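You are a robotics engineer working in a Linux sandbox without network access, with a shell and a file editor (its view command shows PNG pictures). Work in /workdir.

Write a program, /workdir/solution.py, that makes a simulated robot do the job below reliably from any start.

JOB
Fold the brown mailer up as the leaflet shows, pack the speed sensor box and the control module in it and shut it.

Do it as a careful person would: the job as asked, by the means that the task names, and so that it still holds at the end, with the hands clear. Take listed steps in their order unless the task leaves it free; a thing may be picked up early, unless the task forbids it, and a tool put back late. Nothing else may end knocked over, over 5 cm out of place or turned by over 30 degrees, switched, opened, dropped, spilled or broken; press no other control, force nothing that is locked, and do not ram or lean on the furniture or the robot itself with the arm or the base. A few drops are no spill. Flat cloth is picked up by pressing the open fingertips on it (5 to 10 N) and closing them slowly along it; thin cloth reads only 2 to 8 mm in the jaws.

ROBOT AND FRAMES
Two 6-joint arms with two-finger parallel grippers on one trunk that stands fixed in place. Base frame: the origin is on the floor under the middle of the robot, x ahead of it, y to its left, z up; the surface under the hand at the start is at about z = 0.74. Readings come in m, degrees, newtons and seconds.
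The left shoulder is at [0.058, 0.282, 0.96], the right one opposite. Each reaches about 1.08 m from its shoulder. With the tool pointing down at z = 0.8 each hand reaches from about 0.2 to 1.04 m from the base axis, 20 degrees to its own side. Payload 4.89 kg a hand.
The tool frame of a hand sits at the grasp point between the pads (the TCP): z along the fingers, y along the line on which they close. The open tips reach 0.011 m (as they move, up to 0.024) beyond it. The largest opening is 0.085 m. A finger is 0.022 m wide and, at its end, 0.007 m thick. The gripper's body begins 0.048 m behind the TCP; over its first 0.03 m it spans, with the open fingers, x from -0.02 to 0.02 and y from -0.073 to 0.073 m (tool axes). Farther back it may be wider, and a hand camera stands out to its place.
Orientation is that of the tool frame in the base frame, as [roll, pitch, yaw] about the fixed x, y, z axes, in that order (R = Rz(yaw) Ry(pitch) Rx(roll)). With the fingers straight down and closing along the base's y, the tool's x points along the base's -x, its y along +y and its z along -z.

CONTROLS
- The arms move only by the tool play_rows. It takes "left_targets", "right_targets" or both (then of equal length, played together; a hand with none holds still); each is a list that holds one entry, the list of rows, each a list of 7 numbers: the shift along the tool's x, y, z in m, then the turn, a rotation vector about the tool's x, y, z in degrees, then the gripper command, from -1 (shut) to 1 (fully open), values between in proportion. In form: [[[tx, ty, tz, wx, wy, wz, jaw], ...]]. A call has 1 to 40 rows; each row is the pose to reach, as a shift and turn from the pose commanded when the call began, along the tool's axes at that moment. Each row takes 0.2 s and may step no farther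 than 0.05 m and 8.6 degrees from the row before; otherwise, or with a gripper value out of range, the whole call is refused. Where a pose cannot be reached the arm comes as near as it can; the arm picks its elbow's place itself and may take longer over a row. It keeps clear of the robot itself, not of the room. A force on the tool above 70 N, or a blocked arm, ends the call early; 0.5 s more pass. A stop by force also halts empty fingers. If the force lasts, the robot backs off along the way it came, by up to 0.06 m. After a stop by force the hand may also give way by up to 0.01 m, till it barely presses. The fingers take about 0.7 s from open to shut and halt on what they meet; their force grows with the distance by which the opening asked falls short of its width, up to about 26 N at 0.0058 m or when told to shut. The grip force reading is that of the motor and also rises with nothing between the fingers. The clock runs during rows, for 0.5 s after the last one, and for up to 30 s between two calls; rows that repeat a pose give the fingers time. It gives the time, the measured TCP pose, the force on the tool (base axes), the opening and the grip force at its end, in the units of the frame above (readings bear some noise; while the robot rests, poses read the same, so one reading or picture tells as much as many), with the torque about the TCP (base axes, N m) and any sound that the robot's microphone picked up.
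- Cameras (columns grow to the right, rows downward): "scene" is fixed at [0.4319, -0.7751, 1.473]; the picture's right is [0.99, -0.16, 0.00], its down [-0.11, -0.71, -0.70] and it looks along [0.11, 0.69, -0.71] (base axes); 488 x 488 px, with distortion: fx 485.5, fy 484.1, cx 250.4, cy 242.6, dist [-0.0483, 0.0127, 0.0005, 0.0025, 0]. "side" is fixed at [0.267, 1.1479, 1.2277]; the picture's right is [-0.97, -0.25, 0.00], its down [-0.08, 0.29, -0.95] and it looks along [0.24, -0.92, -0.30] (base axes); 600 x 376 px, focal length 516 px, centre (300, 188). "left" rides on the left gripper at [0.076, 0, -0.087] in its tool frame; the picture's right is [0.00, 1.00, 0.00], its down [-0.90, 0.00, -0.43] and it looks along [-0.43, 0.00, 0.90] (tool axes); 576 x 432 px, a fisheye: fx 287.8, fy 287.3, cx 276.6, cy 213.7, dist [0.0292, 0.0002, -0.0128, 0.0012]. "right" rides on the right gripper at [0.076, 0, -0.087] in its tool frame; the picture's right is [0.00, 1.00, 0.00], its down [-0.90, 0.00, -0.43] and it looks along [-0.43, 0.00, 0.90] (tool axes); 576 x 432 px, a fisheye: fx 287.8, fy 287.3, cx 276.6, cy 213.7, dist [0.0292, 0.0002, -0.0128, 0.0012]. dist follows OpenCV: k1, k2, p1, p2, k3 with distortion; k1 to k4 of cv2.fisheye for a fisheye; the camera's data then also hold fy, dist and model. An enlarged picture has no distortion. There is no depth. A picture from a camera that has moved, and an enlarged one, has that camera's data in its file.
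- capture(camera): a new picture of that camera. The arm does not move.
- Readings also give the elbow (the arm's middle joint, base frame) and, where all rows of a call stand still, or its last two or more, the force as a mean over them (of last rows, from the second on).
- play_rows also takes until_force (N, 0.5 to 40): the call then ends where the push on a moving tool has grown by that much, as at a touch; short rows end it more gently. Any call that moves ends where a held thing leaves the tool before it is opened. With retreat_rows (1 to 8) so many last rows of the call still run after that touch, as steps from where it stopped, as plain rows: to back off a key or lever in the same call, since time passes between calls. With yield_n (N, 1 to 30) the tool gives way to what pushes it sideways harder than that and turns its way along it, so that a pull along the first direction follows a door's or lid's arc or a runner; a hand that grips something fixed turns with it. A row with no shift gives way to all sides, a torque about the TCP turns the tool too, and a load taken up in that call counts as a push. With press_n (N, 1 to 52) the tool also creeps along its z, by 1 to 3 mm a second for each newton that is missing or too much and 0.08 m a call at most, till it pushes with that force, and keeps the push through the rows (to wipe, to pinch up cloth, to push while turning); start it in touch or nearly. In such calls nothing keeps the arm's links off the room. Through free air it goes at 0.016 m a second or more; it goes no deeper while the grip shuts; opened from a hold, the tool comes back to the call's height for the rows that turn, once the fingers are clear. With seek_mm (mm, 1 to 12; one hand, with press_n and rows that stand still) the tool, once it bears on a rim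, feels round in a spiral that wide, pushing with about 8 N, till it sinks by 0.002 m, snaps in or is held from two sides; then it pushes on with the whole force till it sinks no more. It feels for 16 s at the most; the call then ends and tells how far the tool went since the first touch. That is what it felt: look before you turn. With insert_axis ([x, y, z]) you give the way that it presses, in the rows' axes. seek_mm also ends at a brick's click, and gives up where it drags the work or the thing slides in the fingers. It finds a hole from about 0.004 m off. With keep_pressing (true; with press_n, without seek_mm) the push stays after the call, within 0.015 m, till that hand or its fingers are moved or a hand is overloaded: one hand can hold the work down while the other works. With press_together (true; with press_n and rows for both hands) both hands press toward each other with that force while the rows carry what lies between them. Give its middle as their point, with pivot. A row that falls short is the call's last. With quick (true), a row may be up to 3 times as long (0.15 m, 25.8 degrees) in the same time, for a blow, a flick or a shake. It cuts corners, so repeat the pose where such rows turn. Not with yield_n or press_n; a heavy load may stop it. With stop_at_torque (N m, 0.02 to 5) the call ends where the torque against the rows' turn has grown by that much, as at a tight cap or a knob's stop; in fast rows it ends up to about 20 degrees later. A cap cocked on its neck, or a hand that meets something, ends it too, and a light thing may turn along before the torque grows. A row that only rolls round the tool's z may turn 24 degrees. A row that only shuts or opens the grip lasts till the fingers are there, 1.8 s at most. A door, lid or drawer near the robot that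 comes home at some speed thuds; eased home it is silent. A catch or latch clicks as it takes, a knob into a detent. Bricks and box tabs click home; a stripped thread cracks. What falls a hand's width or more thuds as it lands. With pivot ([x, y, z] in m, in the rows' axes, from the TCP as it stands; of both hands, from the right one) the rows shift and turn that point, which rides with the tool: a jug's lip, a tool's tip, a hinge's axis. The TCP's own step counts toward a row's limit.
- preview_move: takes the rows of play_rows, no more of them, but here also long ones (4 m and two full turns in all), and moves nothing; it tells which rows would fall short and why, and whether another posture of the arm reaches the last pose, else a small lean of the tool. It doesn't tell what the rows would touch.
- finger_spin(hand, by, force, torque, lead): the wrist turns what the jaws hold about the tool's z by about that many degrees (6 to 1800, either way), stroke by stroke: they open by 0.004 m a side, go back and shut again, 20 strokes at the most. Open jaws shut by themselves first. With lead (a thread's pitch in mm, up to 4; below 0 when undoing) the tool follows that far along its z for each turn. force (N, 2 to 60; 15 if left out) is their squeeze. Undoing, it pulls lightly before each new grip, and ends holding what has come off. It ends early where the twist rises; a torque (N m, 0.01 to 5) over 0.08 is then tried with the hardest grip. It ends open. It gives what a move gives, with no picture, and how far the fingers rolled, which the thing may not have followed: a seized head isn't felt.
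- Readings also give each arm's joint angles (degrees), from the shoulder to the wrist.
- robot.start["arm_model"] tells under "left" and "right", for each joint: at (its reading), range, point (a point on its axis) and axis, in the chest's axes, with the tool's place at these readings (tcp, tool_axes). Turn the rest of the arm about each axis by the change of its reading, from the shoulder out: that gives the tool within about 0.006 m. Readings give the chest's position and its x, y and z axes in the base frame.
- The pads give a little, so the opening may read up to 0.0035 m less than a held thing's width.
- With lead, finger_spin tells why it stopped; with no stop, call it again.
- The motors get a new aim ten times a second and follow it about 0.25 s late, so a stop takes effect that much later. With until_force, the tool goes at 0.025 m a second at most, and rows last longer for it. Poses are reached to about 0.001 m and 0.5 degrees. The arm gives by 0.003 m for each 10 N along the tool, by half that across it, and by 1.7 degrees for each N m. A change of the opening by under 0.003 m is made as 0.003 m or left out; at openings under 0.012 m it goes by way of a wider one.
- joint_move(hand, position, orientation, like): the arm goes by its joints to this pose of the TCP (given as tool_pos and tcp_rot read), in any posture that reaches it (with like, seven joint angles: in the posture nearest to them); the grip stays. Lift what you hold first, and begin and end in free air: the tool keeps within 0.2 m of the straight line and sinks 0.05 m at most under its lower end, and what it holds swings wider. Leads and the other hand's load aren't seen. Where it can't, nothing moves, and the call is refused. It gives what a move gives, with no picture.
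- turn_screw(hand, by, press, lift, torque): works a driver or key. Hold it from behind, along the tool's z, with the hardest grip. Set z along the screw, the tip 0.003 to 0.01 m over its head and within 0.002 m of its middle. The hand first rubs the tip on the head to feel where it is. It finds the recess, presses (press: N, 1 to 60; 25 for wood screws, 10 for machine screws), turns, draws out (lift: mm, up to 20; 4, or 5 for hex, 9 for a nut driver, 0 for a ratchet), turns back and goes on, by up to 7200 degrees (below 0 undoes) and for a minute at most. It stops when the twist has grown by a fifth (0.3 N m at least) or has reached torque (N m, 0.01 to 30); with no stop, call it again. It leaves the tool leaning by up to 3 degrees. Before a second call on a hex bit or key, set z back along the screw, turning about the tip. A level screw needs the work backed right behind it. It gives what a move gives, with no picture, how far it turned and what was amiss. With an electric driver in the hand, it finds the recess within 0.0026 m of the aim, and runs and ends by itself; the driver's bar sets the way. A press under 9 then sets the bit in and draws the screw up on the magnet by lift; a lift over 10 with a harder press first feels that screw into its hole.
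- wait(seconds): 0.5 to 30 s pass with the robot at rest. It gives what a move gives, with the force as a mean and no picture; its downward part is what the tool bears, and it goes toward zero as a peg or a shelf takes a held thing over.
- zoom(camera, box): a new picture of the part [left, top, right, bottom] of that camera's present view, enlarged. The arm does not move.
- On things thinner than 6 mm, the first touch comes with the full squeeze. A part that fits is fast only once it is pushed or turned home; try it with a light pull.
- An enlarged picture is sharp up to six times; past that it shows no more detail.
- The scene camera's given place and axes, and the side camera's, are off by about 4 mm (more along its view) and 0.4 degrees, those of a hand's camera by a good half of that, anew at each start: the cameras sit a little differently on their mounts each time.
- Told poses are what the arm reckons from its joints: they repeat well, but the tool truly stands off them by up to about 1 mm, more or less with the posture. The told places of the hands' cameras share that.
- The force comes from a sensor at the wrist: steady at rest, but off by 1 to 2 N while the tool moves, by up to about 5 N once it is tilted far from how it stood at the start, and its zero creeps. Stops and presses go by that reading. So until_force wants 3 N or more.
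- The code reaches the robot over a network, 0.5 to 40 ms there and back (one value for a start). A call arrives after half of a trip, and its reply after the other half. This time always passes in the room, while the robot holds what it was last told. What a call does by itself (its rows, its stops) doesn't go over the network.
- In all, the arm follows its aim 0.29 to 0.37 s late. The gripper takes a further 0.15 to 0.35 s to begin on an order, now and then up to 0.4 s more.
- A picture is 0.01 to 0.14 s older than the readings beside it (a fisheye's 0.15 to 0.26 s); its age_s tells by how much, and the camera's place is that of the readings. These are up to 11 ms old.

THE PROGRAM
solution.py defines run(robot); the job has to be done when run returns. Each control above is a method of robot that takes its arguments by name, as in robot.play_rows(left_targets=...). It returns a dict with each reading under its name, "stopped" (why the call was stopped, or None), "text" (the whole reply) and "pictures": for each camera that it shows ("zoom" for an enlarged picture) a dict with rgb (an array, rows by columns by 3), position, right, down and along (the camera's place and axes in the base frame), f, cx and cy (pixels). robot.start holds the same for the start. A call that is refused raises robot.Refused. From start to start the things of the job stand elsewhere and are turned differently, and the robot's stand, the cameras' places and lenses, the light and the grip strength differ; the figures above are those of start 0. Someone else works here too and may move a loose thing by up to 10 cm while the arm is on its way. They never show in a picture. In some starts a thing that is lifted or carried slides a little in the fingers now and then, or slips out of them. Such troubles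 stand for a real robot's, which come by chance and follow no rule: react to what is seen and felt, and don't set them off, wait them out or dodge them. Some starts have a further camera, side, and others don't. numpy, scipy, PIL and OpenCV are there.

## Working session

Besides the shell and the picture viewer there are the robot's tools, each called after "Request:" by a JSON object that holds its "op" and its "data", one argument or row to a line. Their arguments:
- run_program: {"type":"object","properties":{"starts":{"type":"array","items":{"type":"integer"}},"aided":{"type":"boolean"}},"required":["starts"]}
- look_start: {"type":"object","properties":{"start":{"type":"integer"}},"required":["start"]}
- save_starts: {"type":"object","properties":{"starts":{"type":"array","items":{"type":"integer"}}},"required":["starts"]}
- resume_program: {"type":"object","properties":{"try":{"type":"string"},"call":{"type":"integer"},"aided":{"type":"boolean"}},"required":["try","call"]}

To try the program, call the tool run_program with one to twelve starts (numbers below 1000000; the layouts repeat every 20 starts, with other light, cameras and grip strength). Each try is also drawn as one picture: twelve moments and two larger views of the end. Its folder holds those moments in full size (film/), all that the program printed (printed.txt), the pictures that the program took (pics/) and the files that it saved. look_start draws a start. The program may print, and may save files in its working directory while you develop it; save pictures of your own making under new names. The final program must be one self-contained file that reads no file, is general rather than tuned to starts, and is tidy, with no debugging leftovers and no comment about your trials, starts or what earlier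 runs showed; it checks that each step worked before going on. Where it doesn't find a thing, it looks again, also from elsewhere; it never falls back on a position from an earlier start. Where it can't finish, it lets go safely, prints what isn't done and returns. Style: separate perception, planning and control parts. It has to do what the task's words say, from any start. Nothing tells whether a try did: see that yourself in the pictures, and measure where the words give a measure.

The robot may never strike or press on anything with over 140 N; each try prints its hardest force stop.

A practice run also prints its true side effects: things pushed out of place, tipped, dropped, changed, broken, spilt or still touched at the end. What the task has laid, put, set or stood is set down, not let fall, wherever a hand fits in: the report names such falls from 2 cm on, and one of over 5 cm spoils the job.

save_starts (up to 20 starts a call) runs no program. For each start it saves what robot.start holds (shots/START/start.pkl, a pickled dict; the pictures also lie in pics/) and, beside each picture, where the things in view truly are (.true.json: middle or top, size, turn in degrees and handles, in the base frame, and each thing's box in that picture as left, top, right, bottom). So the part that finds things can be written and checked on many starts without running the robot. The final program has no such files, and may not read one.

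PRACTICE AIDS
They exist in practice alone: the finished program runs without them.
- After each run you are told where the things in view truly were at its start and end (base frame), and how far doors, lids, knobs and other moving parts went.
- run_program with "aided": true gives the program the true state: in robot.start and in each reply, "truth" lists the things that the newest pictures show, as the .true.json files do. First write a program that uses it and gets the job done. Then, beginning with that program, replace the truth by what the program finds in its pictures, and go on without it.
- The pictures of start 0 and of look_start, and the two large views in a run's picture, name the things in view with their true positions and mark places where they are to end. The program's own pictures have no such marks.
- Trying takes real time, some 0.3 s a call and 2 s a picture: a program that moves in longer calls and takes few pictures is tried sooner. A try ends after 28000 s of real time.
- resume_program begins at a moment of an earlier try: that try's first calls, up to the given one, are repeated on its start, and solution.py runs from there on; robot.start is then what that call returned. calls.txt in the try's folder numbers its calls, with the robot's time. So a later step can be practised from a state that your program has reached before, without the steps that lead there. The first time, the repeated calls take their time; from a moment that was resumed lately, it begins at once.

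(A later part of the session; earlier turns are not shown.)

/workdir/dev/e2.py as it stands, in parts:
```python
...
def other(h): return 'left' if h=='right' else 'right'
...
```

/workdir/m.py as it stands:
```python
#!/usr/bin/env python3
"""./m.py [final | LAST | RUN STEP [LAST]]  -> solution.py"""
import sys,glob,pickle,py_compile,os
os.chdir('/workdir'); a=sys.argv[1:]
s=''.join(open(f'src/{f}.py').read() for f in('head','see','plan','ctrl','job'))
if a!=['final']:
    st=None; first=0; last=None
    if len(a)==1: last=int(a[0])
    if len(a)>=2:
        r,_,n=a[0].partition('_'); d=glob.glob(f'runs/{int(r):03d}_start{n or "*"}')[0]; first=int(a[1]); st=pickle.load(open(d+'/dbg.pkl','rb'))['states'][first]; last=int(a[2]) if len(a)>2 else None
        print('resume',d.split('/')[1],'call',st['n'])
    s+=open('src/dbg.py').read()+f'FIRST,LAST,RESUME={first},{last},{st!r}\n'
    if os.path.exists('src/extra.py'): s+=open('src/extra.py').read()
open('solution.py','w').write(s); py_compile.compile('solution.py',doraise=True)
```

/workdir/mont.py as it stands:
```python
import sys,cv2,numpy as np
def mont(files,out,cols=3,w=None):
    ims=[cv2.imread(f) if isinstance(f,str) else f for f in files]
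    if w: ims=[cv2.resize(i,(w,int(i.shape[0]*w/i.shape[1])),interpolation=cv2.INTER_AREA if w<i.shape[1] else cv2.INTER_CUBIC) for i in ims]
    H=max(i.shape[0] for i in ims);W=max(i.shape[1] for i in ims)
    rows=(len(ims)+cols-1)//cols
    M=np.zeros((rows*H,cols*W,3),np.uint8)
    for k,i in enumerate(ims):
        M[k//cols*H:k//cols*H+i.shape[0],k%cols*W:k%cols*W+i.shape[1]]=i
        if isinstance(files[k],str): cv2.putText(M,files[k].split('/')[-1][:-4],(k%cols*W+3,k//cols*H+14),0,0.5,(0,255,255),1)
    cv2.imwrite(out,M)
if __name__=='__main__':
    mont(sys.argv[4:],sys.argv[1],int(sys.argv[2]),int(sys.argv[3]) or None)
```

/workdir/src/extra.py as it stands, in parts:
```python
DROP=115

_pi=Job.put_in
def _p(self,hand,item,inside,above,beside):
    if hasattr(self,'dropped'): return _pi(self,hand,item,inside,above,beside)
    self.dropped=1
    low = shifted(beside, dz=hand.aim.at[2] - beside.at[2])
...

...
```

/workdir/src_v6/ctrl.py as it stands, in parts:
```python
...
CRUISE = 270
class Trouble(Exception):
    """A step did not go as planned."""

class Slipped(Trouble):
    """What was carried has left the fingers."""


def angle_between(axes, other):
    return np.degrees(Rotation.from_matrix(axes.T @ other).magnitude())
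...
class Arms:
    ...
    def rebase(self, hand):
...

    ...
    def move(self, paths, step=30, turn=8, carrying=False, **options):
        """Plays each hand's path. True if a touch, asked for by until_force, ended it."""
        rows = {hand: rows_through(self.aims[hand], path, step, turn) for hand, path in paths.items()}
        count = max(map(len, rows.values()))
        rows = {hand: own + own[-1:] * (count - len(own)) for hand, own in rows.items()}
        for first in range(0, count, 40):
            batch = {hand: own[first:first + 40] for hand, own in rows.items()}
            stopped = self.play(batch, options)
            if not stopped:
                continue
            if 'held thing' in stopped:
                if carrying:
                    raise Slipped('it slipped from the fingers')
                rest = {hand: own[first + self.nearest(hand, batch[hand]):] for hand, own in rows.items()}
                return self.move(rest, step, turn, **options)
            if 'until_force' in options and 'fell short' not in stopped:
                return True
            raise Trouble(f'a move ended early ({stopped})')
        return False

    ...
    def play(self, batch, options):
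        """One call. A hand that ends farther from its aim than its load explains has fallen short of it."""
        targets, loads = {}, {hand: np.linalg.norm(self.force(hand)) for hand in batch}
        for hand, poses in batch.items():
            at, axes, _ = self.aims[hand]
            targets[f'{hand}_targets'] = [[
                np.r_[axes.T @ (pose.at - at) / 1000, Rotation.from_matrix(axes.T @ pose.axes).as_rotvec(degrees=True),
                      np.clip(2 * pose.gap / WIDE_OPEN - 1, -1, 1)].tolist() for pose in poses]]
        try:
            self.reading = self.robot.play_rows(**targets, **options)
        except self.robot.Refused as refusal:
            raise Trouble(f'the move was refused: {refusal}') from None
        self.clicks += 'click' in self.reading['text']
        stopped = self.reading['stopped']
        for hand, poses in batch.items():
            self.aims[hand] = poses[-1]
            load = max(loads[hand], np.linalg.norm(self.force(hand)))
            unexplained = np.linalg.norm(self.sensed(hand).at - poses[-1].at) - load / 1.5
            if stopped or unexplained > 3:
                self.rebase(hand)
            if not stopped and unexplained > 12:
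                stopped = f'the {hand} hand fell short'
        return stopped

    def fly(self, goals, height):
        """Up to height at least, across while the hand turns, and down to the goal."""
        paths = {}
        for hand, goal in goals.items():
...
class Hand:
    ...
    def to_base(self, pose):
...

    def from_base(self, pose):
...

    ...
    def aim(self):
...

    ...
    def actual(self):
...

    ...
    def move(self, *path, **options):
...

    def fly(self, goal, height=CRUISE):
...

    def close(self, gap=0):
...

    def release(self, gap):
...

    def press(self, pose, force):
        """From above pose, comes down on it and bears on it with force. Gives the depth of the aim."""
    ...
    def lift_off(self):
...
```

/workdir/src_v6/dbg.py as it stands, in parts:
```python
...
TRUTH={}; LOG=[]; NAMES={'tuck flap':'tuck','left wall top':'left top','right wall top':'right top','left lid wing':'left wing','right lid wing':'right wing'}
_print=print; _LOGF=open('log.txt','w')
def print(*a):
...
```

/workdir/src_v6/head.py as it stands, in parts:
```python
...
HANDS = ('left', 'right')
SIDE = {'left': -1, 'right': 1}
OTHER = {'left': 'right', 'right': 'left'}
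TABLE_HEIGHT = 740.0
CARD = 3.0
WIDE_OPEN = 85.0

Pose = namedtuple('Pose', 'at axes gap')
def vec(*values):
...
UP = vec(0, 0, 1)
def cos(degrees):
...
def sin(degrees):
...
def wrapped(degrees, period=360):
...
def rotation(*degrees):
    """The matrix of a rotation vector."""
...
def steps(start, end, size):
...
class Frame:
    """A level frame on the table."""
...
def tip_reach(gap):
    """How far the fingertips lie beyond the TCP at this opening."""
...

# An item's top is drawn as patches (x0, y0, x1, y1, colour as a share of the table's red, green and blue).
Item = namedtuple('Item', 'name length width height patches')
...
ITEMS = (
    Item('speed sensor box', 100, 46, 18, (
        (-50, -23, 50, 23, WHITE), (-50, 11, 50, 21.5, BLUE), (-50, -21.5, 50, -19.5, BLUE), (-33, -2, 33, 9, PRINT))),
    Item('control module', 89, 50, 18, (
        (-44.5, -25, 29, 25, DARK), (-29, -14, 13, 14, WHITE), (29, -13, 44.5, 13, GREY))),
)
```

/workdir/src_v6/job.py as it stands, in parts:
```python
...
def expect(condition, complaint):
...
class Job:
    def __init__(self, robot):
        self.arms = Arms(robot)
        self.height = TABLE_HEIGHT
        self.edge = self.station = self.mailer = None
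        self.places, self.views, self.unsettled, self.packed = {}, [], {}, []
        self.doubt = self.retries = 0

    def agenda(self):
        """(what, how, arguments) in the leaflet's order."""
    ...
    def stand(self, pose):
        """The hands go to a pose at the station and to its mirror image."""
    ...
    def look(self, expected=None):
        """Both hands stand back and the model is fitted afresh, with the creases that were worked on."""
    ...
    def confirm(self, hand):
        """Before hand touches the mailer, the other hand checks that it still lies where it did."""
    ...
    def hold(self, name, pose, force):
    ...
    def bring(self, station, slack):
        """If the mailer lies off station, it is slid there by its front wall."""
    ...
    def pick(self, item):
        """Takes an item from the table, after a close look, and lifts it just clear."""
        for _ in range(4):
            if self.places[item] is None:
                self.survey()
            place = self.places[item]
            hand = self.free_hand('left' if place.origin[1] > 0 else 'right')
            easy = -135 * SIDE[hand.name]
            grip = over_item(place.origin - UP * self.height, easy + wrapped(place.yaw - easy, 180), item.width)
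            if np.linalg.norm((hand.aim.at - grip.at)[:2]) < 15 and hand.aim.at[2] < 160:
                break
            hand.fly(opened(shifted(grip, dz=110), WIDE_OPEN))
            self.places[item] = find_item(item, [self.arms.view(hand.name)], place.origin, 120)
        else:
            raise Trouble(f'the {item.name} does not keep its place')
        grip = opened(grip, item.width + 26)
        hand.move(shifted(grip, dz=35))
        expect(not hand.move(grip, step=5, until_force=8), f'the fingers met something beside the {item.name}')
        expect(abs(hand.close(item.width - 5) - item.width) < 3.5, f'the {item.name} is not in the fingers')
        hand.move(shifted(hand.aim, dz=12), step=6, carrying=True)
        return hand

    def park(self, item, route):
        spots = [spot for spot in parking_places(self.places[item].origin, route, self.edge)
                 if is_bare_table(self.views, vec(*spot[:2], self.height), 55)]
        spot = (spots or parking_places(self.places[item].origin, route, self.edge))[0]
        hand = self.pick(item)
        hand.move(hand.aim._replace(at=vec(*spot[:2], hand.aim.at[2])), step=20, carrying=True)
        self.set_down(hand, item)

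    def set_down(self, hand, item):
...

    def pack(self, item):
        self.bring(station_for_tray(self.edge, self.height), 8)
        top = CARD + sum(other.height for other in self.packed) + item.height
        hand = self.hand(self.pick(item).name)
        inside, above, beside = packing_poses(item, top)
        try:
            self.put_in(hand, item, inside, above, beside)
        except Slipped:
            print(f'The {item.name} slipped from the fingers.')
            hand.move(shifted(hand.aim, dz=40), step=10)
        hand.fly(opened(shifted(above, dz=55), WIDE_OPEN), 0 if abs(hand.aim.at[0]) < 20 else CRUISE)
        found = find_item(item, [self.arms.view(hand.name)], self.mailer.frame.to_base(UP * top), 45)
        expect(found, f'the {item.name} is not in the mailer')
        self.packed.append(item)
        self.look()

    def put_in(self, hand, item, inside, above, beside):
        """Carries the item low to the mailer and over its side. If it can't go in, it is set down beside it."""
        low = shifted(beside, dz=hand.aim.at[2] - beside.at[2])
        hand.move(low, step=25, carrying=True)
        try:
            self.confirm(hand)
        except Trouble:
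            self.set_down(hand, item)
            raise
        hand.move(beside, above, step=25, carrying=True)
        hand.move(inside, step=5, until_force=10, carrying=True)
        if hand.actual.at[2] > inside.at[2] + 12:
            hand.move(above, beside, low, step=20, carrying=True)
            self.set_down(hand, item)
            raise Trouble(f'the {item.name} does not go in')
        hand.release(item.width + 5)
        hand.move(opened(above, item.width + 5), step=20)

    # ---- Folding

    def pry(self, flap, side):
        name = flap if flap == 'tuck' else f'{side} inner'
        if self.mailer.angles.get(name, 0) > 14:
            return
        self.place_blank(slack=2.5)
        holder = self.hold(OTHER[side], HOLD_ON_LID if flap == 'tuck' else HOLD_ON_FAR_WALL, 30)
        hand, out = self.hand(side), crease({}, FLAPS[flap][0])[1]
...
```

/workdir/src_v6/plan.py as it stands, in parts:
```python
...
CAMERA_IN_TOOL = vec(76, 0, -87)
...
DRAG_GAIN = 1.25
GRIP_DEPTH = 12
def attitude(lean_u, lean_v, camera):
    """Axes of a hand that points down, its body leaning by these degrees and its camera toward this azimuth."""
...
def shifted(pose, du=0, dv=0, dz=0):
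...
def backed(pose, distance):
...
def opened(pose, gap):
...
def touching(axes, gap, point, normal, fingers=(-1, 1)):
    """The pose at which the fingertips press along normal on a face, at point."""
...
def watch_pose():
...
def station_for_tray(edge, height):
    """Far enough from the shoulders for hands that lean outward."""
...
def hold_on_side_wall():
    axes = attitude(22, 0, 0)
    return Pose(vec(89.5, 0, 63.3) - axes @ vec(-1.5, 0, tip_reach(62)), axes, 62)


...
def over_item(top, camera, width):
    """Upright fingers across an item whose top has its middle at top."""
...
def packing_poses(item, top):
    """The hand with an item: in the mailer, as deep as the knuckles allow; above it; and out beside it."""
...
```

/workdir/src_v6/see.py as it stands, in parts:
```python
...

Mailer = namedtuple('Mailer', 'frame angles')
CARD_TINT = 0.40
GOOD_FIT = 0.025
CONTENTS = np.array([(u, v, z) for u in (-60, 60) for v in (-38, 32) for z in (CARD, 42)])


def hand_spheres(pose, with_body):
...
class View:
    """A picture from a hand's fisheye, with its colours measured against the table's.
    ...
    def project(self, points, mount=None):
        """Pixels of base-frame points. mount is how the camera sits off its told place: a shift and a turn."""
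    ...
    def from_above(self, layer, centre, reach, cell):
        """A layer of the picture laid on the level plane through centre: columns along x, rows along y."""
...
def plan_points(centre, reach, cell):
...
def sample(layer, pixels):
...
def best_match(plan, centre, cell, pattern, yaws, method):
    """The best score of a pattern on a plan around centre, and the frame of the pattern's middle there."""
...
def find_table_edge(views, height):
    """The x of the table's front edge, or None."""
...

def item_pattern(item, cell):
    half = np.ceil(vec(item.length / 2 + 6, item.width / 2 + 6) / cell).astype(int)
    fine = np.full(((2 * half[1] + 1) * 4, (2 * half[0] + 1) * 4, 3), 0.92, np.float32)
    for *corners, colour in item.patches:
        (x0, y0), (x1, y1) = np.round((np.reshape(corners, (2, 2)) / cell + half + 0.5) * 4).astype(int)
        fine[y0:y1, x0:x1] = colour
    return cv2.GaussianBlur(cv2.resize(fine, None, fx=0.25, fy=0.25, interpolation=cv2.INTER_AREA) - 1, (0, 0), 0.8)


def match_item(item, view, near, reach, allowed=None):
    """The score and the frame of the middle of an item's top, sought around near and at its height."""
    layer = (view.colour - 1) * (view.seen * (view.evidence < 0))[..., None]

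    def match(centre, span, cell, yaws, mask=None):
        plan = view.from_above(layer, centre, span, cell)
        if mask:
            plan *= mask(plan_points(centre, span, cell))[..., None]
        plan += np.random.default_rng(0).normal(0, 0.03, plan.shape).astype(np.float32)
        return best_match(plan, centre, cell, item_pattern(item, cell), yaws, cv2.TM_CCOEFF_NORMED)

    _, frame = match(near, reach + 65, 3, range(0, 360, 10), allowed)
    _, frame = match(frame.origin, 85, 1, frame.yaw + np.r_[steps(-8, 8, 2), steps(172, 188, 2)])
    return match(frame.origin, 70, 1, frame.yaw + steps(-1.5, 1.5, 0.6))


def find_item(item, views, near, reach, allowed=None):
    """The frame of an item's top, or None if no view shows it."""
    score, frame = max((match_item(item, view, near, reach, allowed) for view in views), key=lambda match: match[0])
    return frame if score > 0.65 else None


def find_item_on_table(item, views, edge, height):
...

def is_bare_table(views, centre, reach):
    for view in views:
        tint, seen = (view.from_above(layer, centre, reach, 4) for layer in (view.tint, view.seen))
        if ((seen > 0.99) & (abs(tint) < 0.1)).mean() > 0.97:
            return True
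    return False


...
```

View /workdir/v/m.png

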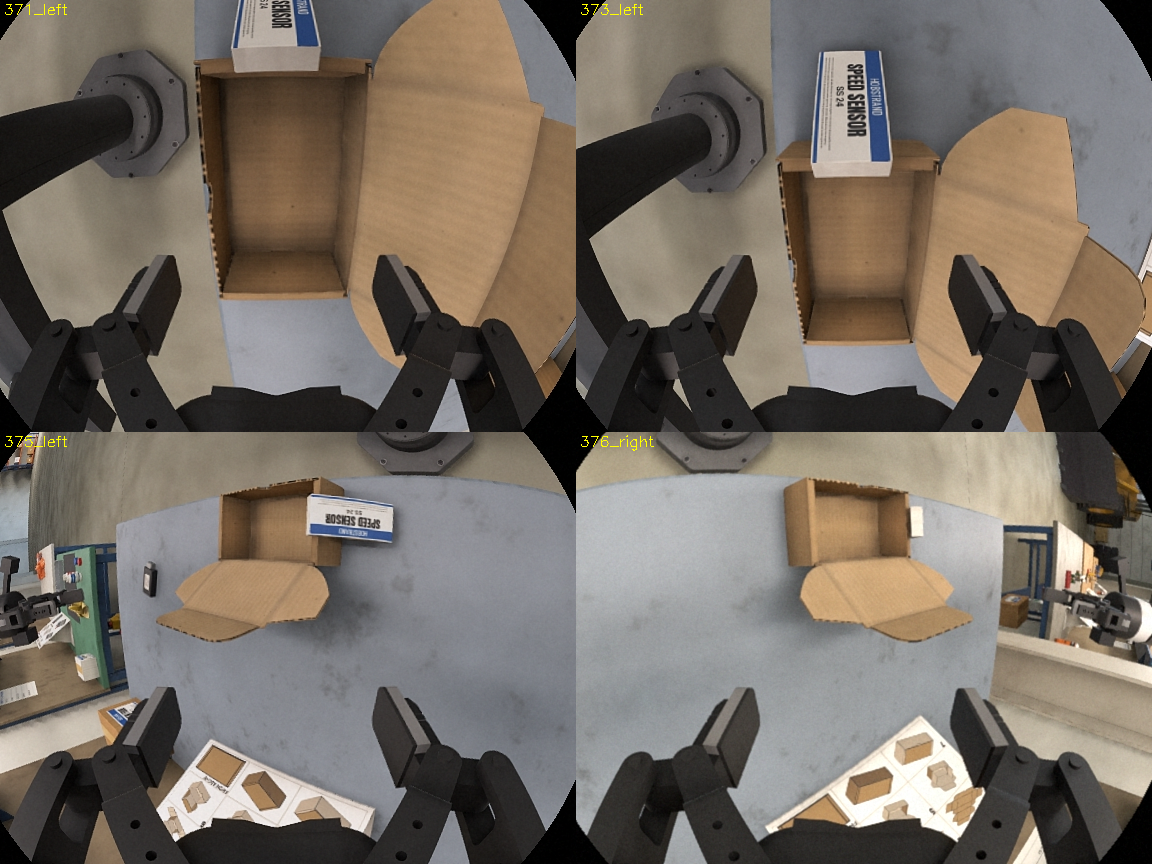

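```bash
cd /workdir; python - <<'E'
import re
def sub(f,a,b):
    s=open(f).read(); assert s.count(a)==1,(f,a[:60],s.count(a)); open(f,'w').write(s.replace(a,b))

sub('src/head.py','CARD = 3.0\n','CARD = 3.0\nRIM_HEIGHT = 63.3\n')
sub('src/plan.py','vec(89.5, 0, 63.3)','vec(89.5, 0, RIM_HEIGHT)')

# perception
sub('src/see.py',"Mailer = namedtuple('Mailer', 'frame angles')\nCARD_TINT = 0.40\nGOOD_FIT = 0.025\n",
 "Mailer = namedtuple('Mailer', 'frame angles')\nLie = namedtuple('Lie', 'at tilt yaw')  # of an item's top, in the mailer's frame; it is tilted about v\nCARD_TINT = 0.40\nGOOD_FIT = 0.025\nGOOD_MATCH = 0.65\n")
sub('src/see.py','''def match_item(item, view, near, reach, allowed=None):
    """The score and the frame of the middle of an item's top, sought around near and at its height."""
    layer = (view.colour - 1) * (view.seen * (view.evidence < 0))[..., None]

    def match(centre, span, cell, yaws, mask=None):
        plan = view.from_above(layer, centre, span, cell)
        if mask:
            plan *= mask(plan_points(centre, span, cell))[..., None]
''','''def match_item(item, view, near, reach, allowed=None, slope=np.eye(3)):
    """The score and the frame of the middle of an item's top, sought in the level plane through near.

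    With a slope, the plane and the frame in it are to be thought of as turned by that about near.
    """
    layer = (view.colour - 1) * (view.seen * (view.evidence < 0))[..., None]

    def match(centre, span, cell, yaws, mask=None):
        points = plan_points(centre, span, cell)
        plan = sample(layer, view.project(near + (points - near) @ slope.T))
        if mask:
            plan *= mask(points)[..., None]
''')
sub('src/see.py','    return frame if score > 0.65 else None\n','    return frame if score > GOOD_MATCH else None\n')
sub('src/see.py','def is_bare_table(','''def resting_places(item, floor):
    """How an item may lie after a fall at the right side wall: u and z of its top's middle, and its tilt."""
    places = [(0, floor + item.height, 0), (85, RIM_HEIGHT + item.height, 0), (160, item.height, 0)]
    for way, wall, ground in ((1, 89.5, 0), (-1, 80, floor)):
        for tilt in range(24, 70, 6):
            foot = min((RIM_HEIGHT - ground) / sin(tilt), item.length) * cos(tilt)
            places.append((wall + way * (foot - item.length / 2 * cos(tilt) + item.height * sin(tilt)),
                           ground + item.length / 2 * sin(tilt) + item.height * cos(tilt), way * tilt))
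    return places


def find_item_at_mailer(item, views, frame, places):
    """The lie of an item near the place (u, z, tilt) that matches the views best, or None."""
    best = GOOD_MATCH, None
    for u, z, tilt in places:
        near, slope = frame.to_base(vec(u, 0, z)), rotation(*frame.axes[:, 1] * tilt)
        for view in views:
            score, top = match_item(item, view, near, 35, slope=slope)
            if score > best[0]:
                best = score, Lie(frame.from_base(near + slope @ (top.origin - near)), tilt, wrapped(top.yaw - frame.yaw, 180))
    return best[1]


def is_bare_table(''')

# planning
s=open('src/plan.py').read()
s+='''

def peering_pose(u):
    """The open hand above all that can lie in or on the mailer, its camera looking down and inward."""
    return Pose(vec(u, -5, 155), attitude(0, 0, 0), WIDE_OPEN)


def is_inside(lie):
    return lie.tilt == 0 and lie.at[2] < RIM_HEIGHT and abs(lie.at[0]) < 80


def is_on_wall(lie):
    return lie.tilt != 0 or lie.at[2] > RIM_HEIGHT


def across_leaning(item, lie, side):
    """Fingers square to the top of an item that rests on a wall, toward its raised end."""
    axes = attitude(min(abs(lie.tilt), 50), 0, 180 + side * lie.yaw)
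    offset = vec(15 if lie.tilt else 0, 0, GRIP_DEPTH - tip_reach(item.width))
    return Pose(lie.at * vec(side, 1, 1) + axes @ offset, axes, item.width + 18)


def shift_to_clear(item, lie):
    """How far a packed item has to go, inward and back, to leave room for the wing and the tuck flap."""
    along, across = abs(rotation(0, 0, lie.yaw)[:2, :2]) @ vec(item.length, item.width) / 2
    return vec(min(0, 66 - abs(lie.at[0]) - along), max(0, across - lie.at[1] - 38))


def on_packed(lie):
    return touching(attitude(15, 0, 0), 0, vec(abs(lie.at[0]), *lie.at[1:]), -UP)
'''
open('src/plan.py','w').write(s)

# control: a hand that was only holding and got stopped is rebased too
sub('src/ctrl.py','''                stopped = f'the {hand} hand fell short'
        return stopped
''','''                stopped = f'the {hand} hand fell short'
        for hand in HANDS:
            if stopped and f'({hand} hand)' in stopped:
                self.rebase(hand)
        return stopped
''')

# job
s=open('src/job.py').read()
a=s.index("        grip = opened(grip, item.width + 26)\n"); b=s.index("    def park(")
s=s[:a]+'''        self.take(hand, item, opened(grip, item.width + 26))
        return hand

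    @staticmethod
    def take(hand, item, grip):
        hand.move(backed(grip, 35))
        expect(not hand.move(grip, step=5, until_force=8), f'the fingers met something beside the {item.name}')
        expect(abs(hand.close(item.width - 5) - item.width) < 3.5, f'the {item.name} is not in the fingers')
        hand.move(shifted(hand.aim, dz=12), step=6, carrying=True)

'''+s[b:]
a=s.index("    def pack(self, item):"); b=s.index("    # ---- Folding")
s=s[:a]+'''    def pack(self, item):
        floor = CARD + sum(other.height for other in self.packed)
        if not (self.retries and self.recover(item, floor)):
            self.bring(station_for_tray(self.edge, self.height), 8)
            self.carrier = self.pick(item).name
            self.put_in(self.hand(self.carrier), item, floor)
        self.settle(item, floor)
        self.packed.append(item)
        self.look()

    def put_in(self, hand, item, floor):
        """Carries the item low to the mailer and over its side. If it can't go in, it is set down beside it."""
        inside, above, beside = packing_poses(item, floor + item.height)
        low = shifted(beside, dz=hand.aim.at[2] - beside.at[2])
        hand.move(low, step=25, carrying=True)
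        try:
            self.confirm(hand)
        except Trouble:
            self.set_down(hand, item)
            raise
        hand.move(beside, above, step=25, carrying=True)
        hand.move(inside, step=5, until_force=10, carrying=True)
        if hand.actual.at[2] > inside.at[2] + 12:
            hand.move(above, beside, low, step=20, carrying=True)
            self.set_down(hand, item)
            raise Trouble(f'the {item.name} does not go in')
        hand.release(item.width + 5)
        hand.move(opened(above, item.width + 5), step=20)

    def peer(self, u):
        """A picture from above by the hand that last carried an item."""
        hand = self.hand(self.carrier)
        hand.fly(peering_pose(u), 0 if abs(hand.aim.at[0]) < 80 else CRUISE)
        return self.arms.view(hand.name)

    def recover(self, item, floor):
        """Looks whether the item has fallen at the mailer, and takes it off the wall. True if it lies inside."""
        side = SIDE[self.carrier]
        places = [(side * u, z, side * tilt) for u, z, tilt in resting_places(item, floor)]
        lie = find_item_at_mailer(item, [self.peer(75), self.peer(-25)], self.mailer.frame, places)
        if lie and is_inside(lie):
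            return True
        self.stand(watch_pose())
        if lie and is_on_wall(lie):
            self.take_off_wall(item, lie)
            self.look()
        elif lie:
            self.places[item] = Frame(self.mailer.frame.to_base(lie.at), self.mailer.frame.yaw + lie.yaw)
        return False

    def take_off_wall(self, item, lie):
        """The hand that the item's top faces lifts it, levels it and sets it down beside the mailer."""
        self.carrier = 'right' if (lie.tilt or lie.at[0]) > 0 else 'left'
        hand = self.hand(self.carrier)
        grip = across_leaning(item, lie, SIDE[hand.name])
        hand.fly(backed(grip, 90))
        self.take(hand, item, grip)
        high, out, low = (over_item(vec(u, -5, z + item.height), 180, item.width)._replace(gap=hand.aim.gap)
                          for u, z in ((grip.at[0], 95), (210, 95), (210, 12)))
        hand.move(hand.aim._replace(at=high.at), high, out, low, step=15, carrying=True)
        self.set_down(hand, item)

    def settle(self, item, floor):
        """Checks that the item lies flat inside, and slides it out of the way of the lid's flaps."""
        for _ in range(3):
            lie = find_item_at_mailer(item, [self.peer(0)], self.mailer.frame, resting_places(item, floor)[:1])
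            expect(lie, f'the {item.name} does not lie in the mailer')
            shift = shift_to_clear(item, lie)
            if abs(shift).max() < 6.5:
                return
            self.stand(watch_pose())
            hand = self.hand('right' if lie.at[0] > 0 else 'left')
            holder = self.hold(OTHER[hand.name], hold_on_side_wall(), 30)
            hand.fly(shifted(on_packed(lie), dz=70))
            hand.press(on_packed(lie), 8)
            hand.move(shifted(hand.aim, *DRAG_GAIN * shift), step=3)
            hand.lift_off()
            holder.lift_off()
            self.look()
        raise Trouble(f'the {item.name} lies in the way of the flaps')

'''+s[b:]
s=s.replace("        self.doubt = self.retries = 0\n","        self.doubt = self.retries = 0\n        self.carrier = 'left'\n")
open('src/job.py','w').write(s)
sub('src/ctrl.py','''class Slipped(Trouble):
    """What was carried has left the fingers."""


''','')
sub('src/ctrl.py',"raise Slipped('it slipped from the fingers')","raise Trouble('it slipped from the fingers')")
E
cat > dev/extra_slip.py <<'E'

_pi=Job.put_in
def _p(self,hand,item,floor):
    if hasattr(self,'dropped') or item is not ITEMS[WHICH]: return _pi(self,hand,item,floor)
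    self.dropped=1
    inside, above, beside = packing_poses(item, floor + item.height)
    low = shifted(beside, dz=hand.aim.at[2] - beside.at[2])
    hand.move(low, step=25)
    hand.move(beside, shifted(above,du=DROP+12), opened(shifted(above,du=max(0,DROP-13)),item.width+10), opened(shifted(above,du=max(0,DROP-38)),item.width+10), step=25)
    _print('gap after', hand.close(item.width-5))
    raise Trouble('x')
Job.put_in=_p
_fi=find_item_at_mailer
def find_item_at_mailer(item,views,frame,places):
    t0=time.process_time(); lie=_fi(item,views,frame,places); t=TRUTH[item.name]
    _print(lie,'true centre',frame.from_base(1000*np.array(t['centre'])),t.get('tilt'),round(wrapped(t['yaw']-frame.yaw,180)),f'{time.process_time()-t0:.1f}s')
    return lie
E
(echo "WHICH,DROP=0,115"; cat dev/extra_slip.py) > src/extra.py; ./m.py 59_37 14 15
```

```text
resume 059_start37 call 312
```

Request:
{"op": "resume_program", "data": {
  "try": "059_start37",
  "call": 312,
  "aided": true
}}

```text
start 37: the program ran to its end; ended at 735 s after 52 calls; force stops 0; side effects: none; picture: runs/067_start37/film.png
truly, at the start (base frame, m): brown mailer middle [0.665, 0.009, 0.741], turned 59.0 degrees; speed sensor box middle [0.668, 0.227, 0.749], turned -56.0 degrees; brown mailer inside top [0.662, 0.011, 0.743], turned 59.0 degrees; control module middle [0.639, -0.448, 0.749], turned 168.0 degrees; brown mailer right lid wing middle [0.579, 0.178, 0.741], turned to 0.0 degrees (shut 90.0, open 0.0); brown mailer lid middle [0.527, 0.093, 0.741], turned to -0.0 degrees (shut 90.0, open 0.0); brown mailer right back ear middle [0.653, 0.143, 0.741], turned to 0.0 degrees (shut 90.0, open 0.0); brown mailer back wall middle [0.595, 0.052, 0.741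], turned to -0.0 degrees (shut 90.0, open 0.0); brown mailer tuck flap middle [0.462, 0.133, 0.741], turned to -0.0 degrees (shut 90.0, open 0.0); brown mailer right outer wall middle [0.727, 0.11, 0.741], turned to -0.0 degrees (shut 90.0, open 0.0); brown mailer right wall top middle [0.744, 0.139, 0.741], turned to -0.0 degrees (shut 90.0, open 0.0); brown mailer left lid wing middle [0.476, 0.009, 0.741], turned to 0.0 degrees (shut 90.0, open 0.0); brown mailer right inner wall middle [0.761, 0.167, 0.741], turned to -0.0 degrees (shut 90.0, open 0.0); brown mailer left back ear middle [0.541, -0.041, 0.741], turned to 0.0 degrees (shut 90.0, open 0.0); brown mailer right front ear middle [0.789, 0.059, 0.741], turned to -0.0 degrees (shut 90.0, open 0.0); brown mailer front wall middle [0.735, -0.033, 0.741], turned to 0.0 degrees (shut 90.0, open 0.0)
truly, at the end (base frame, m): brown mailer middle [0.532, -0.001, 0.741], turned -89.0 degrees; speed sensor box middle [0.527, -0.001, 0.752], turned -89.0 degrees; brown mailer inside top [0.536, -0.001, 0.743], turned -89.0 degrees; control module middle [0.639, -0.448, 0.749], turned 168.0 degrees; brown mailer left lid wing middle [0.615, 0.099, 0.84], turned to 0.1 degrees (shut 90.0, open 0.0); brown mailer right lid wing middle [0.618, -0.099, 0.84], turned to 0.1 degrees (shut 90.0, open 0.0); brown mailer tuck flap middle [0.653, 0.001, 0.904], turned to 32.1 degrees (shut 90.0, open 0.0); brown mailer right wall top middle [0.533, -0.086, 0.802], turned to 82.4 degrees (shut 90.0, open 0.0); brown mailer left wall top middle [0.53, 0.084, 0.802], turned to 86.5 degrees (shut 90.0, open 0.0); brown mailer lid middle [0.617, 0.0, 0.84], turned to -39.7 degrees (shut 90.0, open 0.0); brown mailer left back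 ear middle [0.56, 0.085, 0.77], turned to 89.4 degrees (shut 90.0, open 0.0); brown mailer right outer wall middle [0.533, -0.09, 0.772], turned to 89.6 degrees (shut 90.0, open 0.0); brown mailer left outer wall middle [0.53, 0.088, 0.772], turned to 89.5 degrees (shut 90.0, open 0.0); brown mailer right inner wall middle [0.533, -0.082, 0.773], turned to 96.8 degrees (shut 90.0, open 0.0); brown mailer left inner wall middle [0.531, 0.08, 0.773], turned to 92.8 degrees (shut 90.0, open 0.0); brown mailer back wall middle [0.584, 0.0, 0.772], turned to 89.2 degrees (shut 90.0, open 0.0)
truly, parts that move: brown mailer right lid wing turns from 90 (shut) to 0 (open) degrees: 0 at the start, 0 to 0.1 on the way, 0.1 at the end; brown mailer lid turns from 90 (shut) to 0 (open) degrees: -0 at the start, -39.9 to -0 on the way, -39.7 at the end; brown mailer right back ear turns from 90 (shut) to 0 (open) degrees: 0 at the start, 0 to 89.4 on the way, 89.4 at the end; brown mailer back wall turns from 90 (shut) to 0 (open) degrees: -0 at the start, -0 to 89.2 on the way, 89.2 at the end; brown mailer tuck flap turns from 90 (shut) to 0 (open) degrees: -0 at the start, -0 to 32.1 on the way, 32.1 at the end; brown mailer right outer wall turns from 90 (shut) to 0 (open) degrees: -0 at the start, -0 to 89.6 on the way, 89.6 at the end; brown mailer right wall top turns from 90 (shut) to 0 (open) degrees: -0 at the start, -0 to 82.4 on the way, 82.4 at the end; brown mailer left lid wing turns from 90 (shut) to 0 (open) degrees: 0 at the start, 0 to 0.1 on the way, 0.1 at the end
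gap after 39.9
Trouble while trying to pack the speed sensor box: x.
Lie(at=array([-128.8,   -4.1,   52.2]), tilt=-42, yaw=np.float64(0.09392665211176165)) true centre [-126.4   -3.6   41. ] 44 0 5.1s
Lie(at=array([-0.1, -5. , 21. ]), tilt=0, yaw=np.float64(0.05822057400035874)) true centre [-1.6 -5.2 12. ] 0 0 0.1s
The mailer is folded, packed and shut.
```

```bash
cd /workdir; python - <<'E'
s=open('dev/extra_slip.py').read()
s=s.replace("    if hasattr(self,'dropped') or item is not ITEMS[WHICH]: return _pi(self,hand,item,floor)\n    self.dropped=1\n","    left=DROPS[ITEMS.index(item)]\n    if not left: return _pi(self,hand,item,floor)\n    DROP=left.pop(0)\n")
s=s.replace("raise Trouble('x')","raise Trouble(f'x{DROP}')")
open('dev/extra_slip.py','w').write(s)
E
(echo "DROPS=[[95,80,60],[100,80,60]]"; cat dev/extra_slip.py) > src/extra.py; ./m.py 59_37 14
```

```text
resume 059_start37 call 312
```

Request:
{"op": "resume_program", "data": {
  "try": "059_start37",
  "call": 312,
  "aided": true
}}

```text
start 37: the program ran to its end; ended at 901 s after 114 calls; force stops 0; side effects: wj sensor was dropped, not set down; speed sensor box was let fall 6 cm into its place; picture: runs/068_start37/film.png
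truly, at the start (base frame, m): brown mailer middle [0.665, 0.009, 0.741], turned 59.0 degrees; speed sensor box middle [0.668, 0.227, 0.749], turned -56.0 degrees; brown mailer inside top [0.662, 0.011, 0.743], turned 59.0 degrees; control module middle [0.639, -0.448, 0.749], turned 168.0 degrees; brown mailer right lid wing middle [0.579, 0.178, 0.741], turned to 0.0 degrees (shut 90.0, open 0.0); brown mailer lid middle [0.527, 0.093, 0.741], turned to -0.0 degrees (shut 90.0, open 0.0); brown mailer right back ear middle [0.653, 0.143, 0.741], turned to 0.0 degrees (shut 90.0, open 0.0); brown mailer back wall middle [0.595, 0.052, 0.741], turned to -0.0 degrees (shut 90.0, open 0.0); brown mailer tuck flap middle [0.462, 0.133, 0.741], turned to -0.0 degrees (shut 90.0, open 0.0); brown mailer right outer wall middle [0.727, 0.11, 0.741], turned to -0.0 degrees (shut 90.0, open 0.0); brown mailer right wall top middle [0.744, 0.139, 0.741], turned to -0.0 degrees (shut 90.0, open 0.0); brown mailer left lid wing middle [0.476, 0.009, 0.741], turned to 0.0 degrees (shut 90.0, open 0.0); brown mailer right inner wall middle [0.761, 0.167, 0.741], turned to -0.0 degrees (shut 90.0, open 0.0); brown mailer left back ear middle [0.541, -0.041, 0.741], turned to 0.0 degrees (shut 90.0, open 0.0); brown mailer right front ear middle [0.789, 0.059, 0.741], turned to -0.0 degrees (shut 90.0, open 0.0); brown mailer front wall middle [0.735, -0.033, 0.741], turned to 0.0 degrees (shut 90.0, open 0.0)
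truly, at the end (base frame, m): brown mailer middle [0.532, 0.001, 0.741], turned -90.0 degrees; speed sensor box middle [0.525, 0.183, 0.749], turned 92.0 degrees; brown mailer inside top [0.536, 0.001, 0.743], turned -90.0 degrees; control module middle [0.639, -0.448, 0.749], turned 168.0 degrees; brown mailer tuck flap middle [0.654, 0.002, 0.903], turned to 32.1 degrees (shut 90.0, open 0.0); brown mailer left lid wing middle [0.616, 0.1, 0.839], turned to 0.1 degrees (shut 90.0, open 0.0); brown mailer right lid wing middle [0.618, -0.098, 0.839], turned to 0.1 degrees (shut 90.0, open 0.0); brown mailer lid middle [0.617, 0.001, 0.839], turned to -39.9 degrees (shut 90.0, open 0.0); brown mailer left wall top middle [0.531, 0.086, 0.802], turned to 86.5 degrees (shut 90.0, open 0.0); brown mailer right wall top middle [0.533, -0.085, 0.802], turned to 82.4 degrees (shut 90.0, open 0.0); brown mailer left back ear middle [0.561, 0.086, 0.77], turned to 89.4 degrees (shut 90.0, open 0.0); brown mailer right back ear middle [0.562, -0.084, 0.77], turned to 89.4 degrees (shut 90.0, open 0.0); brown mailer left outer wall middle [0.531, 0.089, 0.772], turned to 89.5 degrees (shut 90.0, open 0.0); brown mailer left inner wall middle [0.531, 0.082, 0.773], turned to 92.8 degrees (shut 90.0, open 0.0); brown mailer right inner wall middle [0.533, -0.081, 0.773], turned to 96.8 degrees (shut 90.0, open 0.0); brown mailer right outer wall middle [0.533, -0.088, 0.772], turned to 89.6 degrees (shut 90.0, open 0.0)
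truly, parts that move: brown mailer right lid wing turns from 90 (shut) to 0 (open) degrees: 0 at the start, 0 to 0.1 on the way, 0.1 at the end; brown mailer lid turns from 90 (shut) to 0 (open) degrees: -0 at the start, -39.9 to -0 on the way, -39.9 at the end; brown mailer right back ear turns from 90 (shut) to 0 (open) degrees: 0 at the start, 0 to 89.4 on the way, 89.4 at the end; brown mailer back wall turns from 90 (shut) to 0 (open) degrees: -0 at the start, -0 to 89.1 on the way, 89.1 at the end; brown mailer tuck flap turns from 90 (shut) to 0 (open) degrees: -0 at the start, -0 to 32.1 on the way, 32.1 at the end; brown mailer right outer wall turns from 90 (shut) to 0 (open) degrees: -0 at the start, -0 to 89.6 on the way, 89.6 at the end; brown mailer right wall top turns from 90 (shut) to 0 (open) degrees: -0 at the start, -0 to 82.4 on the way, 82.4 at the end; brown mailer left lid wing turns from 90 (shut) to 0 (open) degrees: 0 at the start, 0 to 0.1 on the way, 0.1 at the end
gap after 41.300000000000004
Trouble while trying to pack the speed sensor box: x95.
None true centre [-184.1   -6.6    9. ] 180 2 4.8s
Trouble while trying to pack the speed sensor box: not everything is in sight.
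None true centre [-184.1   -6.5    9. ] 180 2 5.0s
Trouble while trying to pack the speed sensor box: not everything is in sight.
None true centre [-183.8   -6.7    9. ] 180 2 5.1s
Trouble while trying to pack the speed sensor box: not everything is in sight.
None true centre [-184.    -6.2    9. ] 180 2 5.3s
Trouble while trying to pack the speed sensor box: not everything is in sight.
None true centre [-184.1   -6.4    9. ] 180 2 5.4s
Trouble while trying to pack the speed sensor box: not everything is in sight.
Not done: pack the speed sensor box; pack the control module; fold the wings and the tuck flap; set the wings square; shut the lid.
```

```bash
cd /workdir; F=($(ls runs/068_start37/pics/*.png)); echo ${F[@]:0:12} | sed 's#runs/068_start37/pics/##g'; python mont.py v/m.png 2 576 ${F[2]} ${F[4]} ${F[8]} ${F[9]}
```

```text
358_right.png 360_left.png 372_left.png 373_right.png 375_left.png 377_left.png 381_left.png 383_left.png 384_right.png 386_left.png 387_right.png 389_left.png
```

View /workdir/v/m.png

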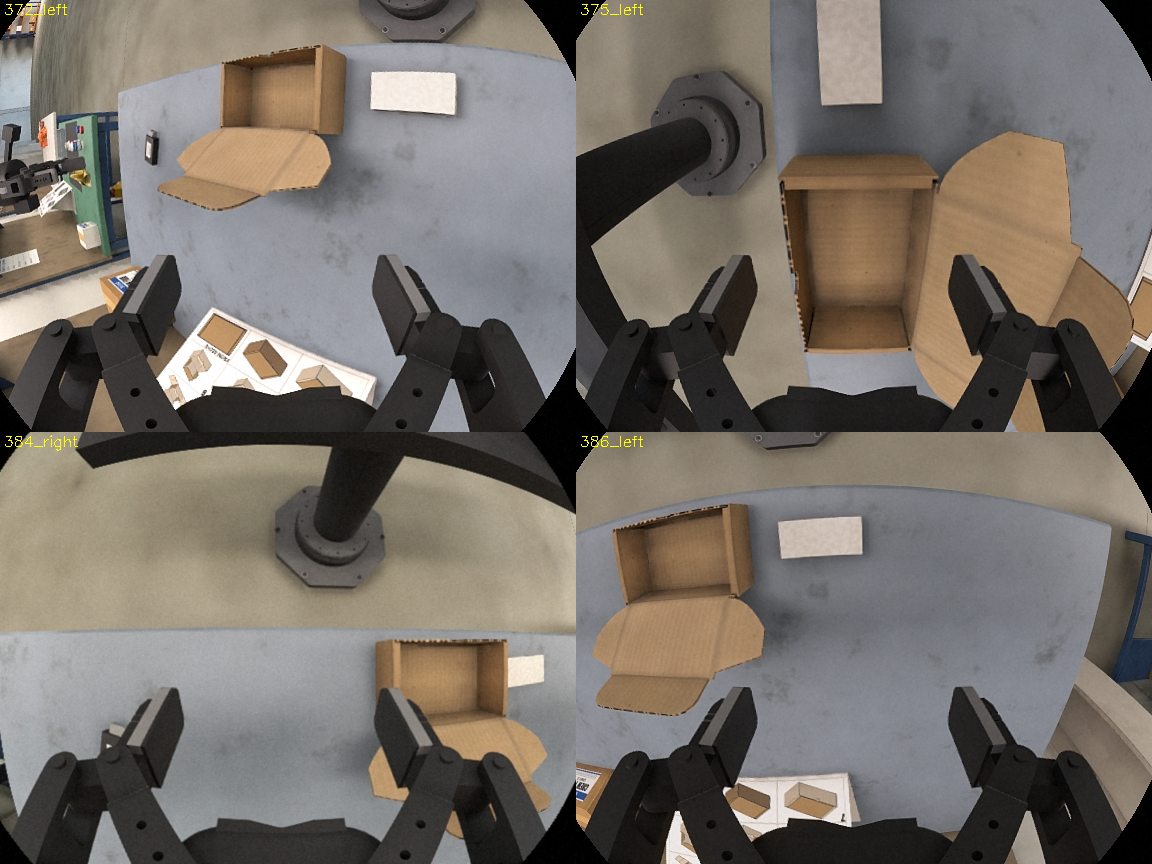

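```bash
cd /workdir; python - <<'E'
def sub(f,a,b):
    s=open(f).read(); assert s.count(a)==1,(f,a[:60],s.count(a)); open(f,'w').write(s.replace(a,b))
s=open('src/head.py').read(); a=s.index("# An item's top is drawn")
s=s[:a]+'''# An item's faces are drawn as patches (x0, y0, x1, y1, colour as a share of the table's red, green and blue).
Item = namedtuple('Item', 'name length width height underside printing')
WHITE, BLUE, PRINT, DARK, GREY = (1.5, 1.4, 1.3), (.5, .7, 1.2), (.95, .9, .85), (.5, .47, .44), (1.2, 1.12, 1.05)
ITEMS = (
    Item('speed sensor box', 100, 46, 18, ((-50, -23, 50, 23, WHITE),),
         ((-50, 11, 50, 21.5, BLUE), (-50, -21.5, 50, -19.5, BLUE), (-33, -2, 33, 9, PRINT))),
    Item('control module', 89, 50, 18, ((-44.5, -25, 29, 25, DARK), (29, -13, 44.5, 13, GREY)),
         ((-29, -14, 13, 14, WHITE),)),
)
'''
open('src/head.py','w').write(s)
s=open('src/see.py').read(); a=s.index("def item_pattern("); b=s.index("def find_item(item, views")
s=s[:a]+'''def item_pattern(item, patches, cell):
    half = np.ceil(vec(item.length / 2 + 6, item.width / 2 + 6) / cell).astype(int)
    fine = np.full(((2 * half[1] + 1) * 4, (2 * half[0] + 1) * 4, 3), 0.92, np.float32)
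    for *corners, colour in patches:
        (x0, y0), (x1, y1) = np.round((np.reshape(corners, (2, 2)) / cell + half + 0.5) * 4).astype(int)
        fine[y0:y1, x0:x1] = colour
    return cv2.GaussianBlur(cv2.resize(fine, None, fx=0.25, fy=0.25, interpolation=cv2.INTER_AREA) - 1, (0, 0), 0.8)


def match_item(item, view, near, reach, allowed=None, slope=np.eye(3)):
    """The score and the frame of the middle of an item's top, sought in the level plane through near.

    With a slope, the plane and the frame in it are to be thought of as turned by that about near.
    An item may have fallen over, but its plain underside has to match better than its printed face.
    """
    layer = (view.colour - 1) * (view.seen * (view.evidence < 0))[..., None]

    def match(patches, centre, span, cell, yaws, mask=None):
        points = plan_points(centre, span, cell)
        plan = sample(layer, view.project(near + (points - near) @ slope.T))
        if mask:
            plan *= mask(points)[..., None]
        plan += np.random.default_rng(0).normal(0, 0.03, plan.shape).astype(np.float32)
        return best_match(plan, centre, cell, item_pattern(item, patches, cell), yaws, cv2.TM_CCOEFF_NORMED)

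    def match_face(patches, handicap):
        _, frame = match(patches, near, reach + 65, 3, range(0, 360, 10), allowed)
        _, frame = match(patches, frame.origin, 85, 1, frame.yaw + np.r_[steps(-8, 8, 2), steps(172, 188, 2)])
        score, frame = match(patches, frame.origin, 70, 1, frame.yaw + steps(-1.5, 1.5, 0.6))
        return score - handicap, frame

    return max(match_face(item.underside + item.printing, 0), match_face(item.underside, 0.15), key=lambda found: found[0])


'''+s[b:]
open('src/see.py','w').write(s)
E
cat runs/068_start37/pics/375_left.json | cut -c1-600; cat > dev/faces.py <<'E'
import sys,json,glob; sys.path.insert(0,'/workdir')
from PIL import Image
exec(''.join(open(f'/workdir/src/{f}.py').read() for f in('head','see','plan')))
np.set_printoptions(precision=0,suppress=True)
CAM=np.array([[0,1,0],[-.9,0,-.43],[-.43,0,.9]])
def load(p):
    d=json.load(open(p[:-3]+'json')); d['rgb']=np.array(Image.open(p).convert('RGB')); h=p.split('_')[-1][:-4]
    A=np.array([d[k] for k in('right','down','along')]).T@CAM; A=Rotation.from_matrix(A).as_matrix()
    return View(h,d,{h:Pose(1000*vec(*d['position'])-A@CAMERA_IN_TOOL,A,85)},np.zeros(6))
def under(i): return i._replace(printing=())
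if __name__=='__main__':
    for n in('372_left','386_left'):
        v=load(f'/workdir/runs/068_start37/pics/{n}.png')
        for it in ITEMS:
            s,f=match_item(under(it),v,vec(600,0,758),400,lambda p:(p[...,0]>457)&(p[...,0]<897)); print(n,it.name,round(s,2),f.origin)
    for st in range(40,50):
        V=[load(p) for p in sorted(glob.glob(f'/workdir/runs/062_start{st}/pics/*.png'))[:40] if p.endswith(('left.png','right.png')) and '/000' not in p][:4]
        e=find_table_edge(V,740); out=[]
        for it in ITEMS:
            f0=find_item_on_table(it,V,e,740)
            ok=lambda p:(p[...,0]>e)&(p[...,0]<e+440)&(np.linalg.norm((p-f0.origin)[...,:2],axis=-1)>110)
            R=[match_item(under(it),v,vec(e+200,0,758),560,ok) for v in V]
            out+=[f0.origin[:2],'false max %.2f'%max(s for s,f in R if np.linalg.norm(f.origin-f0.origin)>60)]
        print(st,*out)
E
python dev/faces.py
```

```text
{"position": [0.5262, 0.1494, 0.981], "right": [1.0, 0.0027, 0.0053], "down": [0.0001, -0.9008, 0.4342], "along": [0.0059, -0.4342, -0.9008], "f": 287.8, "cx": 276.6, "cy": 213.7, "fy": 287.3, "dist": [0.0292, 0.0002, -0.0128, 0.0012], "model": "fisheye", "age_s": 0.22}
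372_left speed sensor box 0.97 [522. 182. 758.]
372_left control module 0.67 [703. 342. 758.]
386_left speed sensor box 0.98 [523. 181. 758.]
386_left control module 0.71 [637. 124. 758.]
40 [474. 280.] false max 0.58 [ 512. -383.] false max 0.75
41 [628. 429.] false max 0.63 [ 694. -220.] false max 0.69
42 [615. 397.] false max 0.62 [ 431. -366.] false max 0.79
43 [423. 298.] false max 0.57 [ 498. -318.] false max 0.71
44 [595. 187.] false max 0.58 [ 525. -460.] false max 0.72
45 [435. 240.] false max 0.57 [ 612. -336.] false max 0.71
46 [679. 385.] false max 0.63 [ 745. -344.] false max 0.79
47 [558. 267.] false max 0.53 [ 528. -342.] false max 0.68
48 [441. 296.] false max 0.57 [ 422. -272.] false max 0.73
49 [408. 327.] false max 0.62 [ 440. -309.] false max 0.76
```

```bash
cd /workdir; sed -i 's/match_face(item.underside, 0.15)/match_face(item.underside, 0.23)/' src/see.py; (echo "DROPS=[[95,80,60],[100,80,60]]"; cat dev/extra_slip.py) > src/extra.py; ./m.py 59_37 14
```

```text
resume 059_start37 call 312
```

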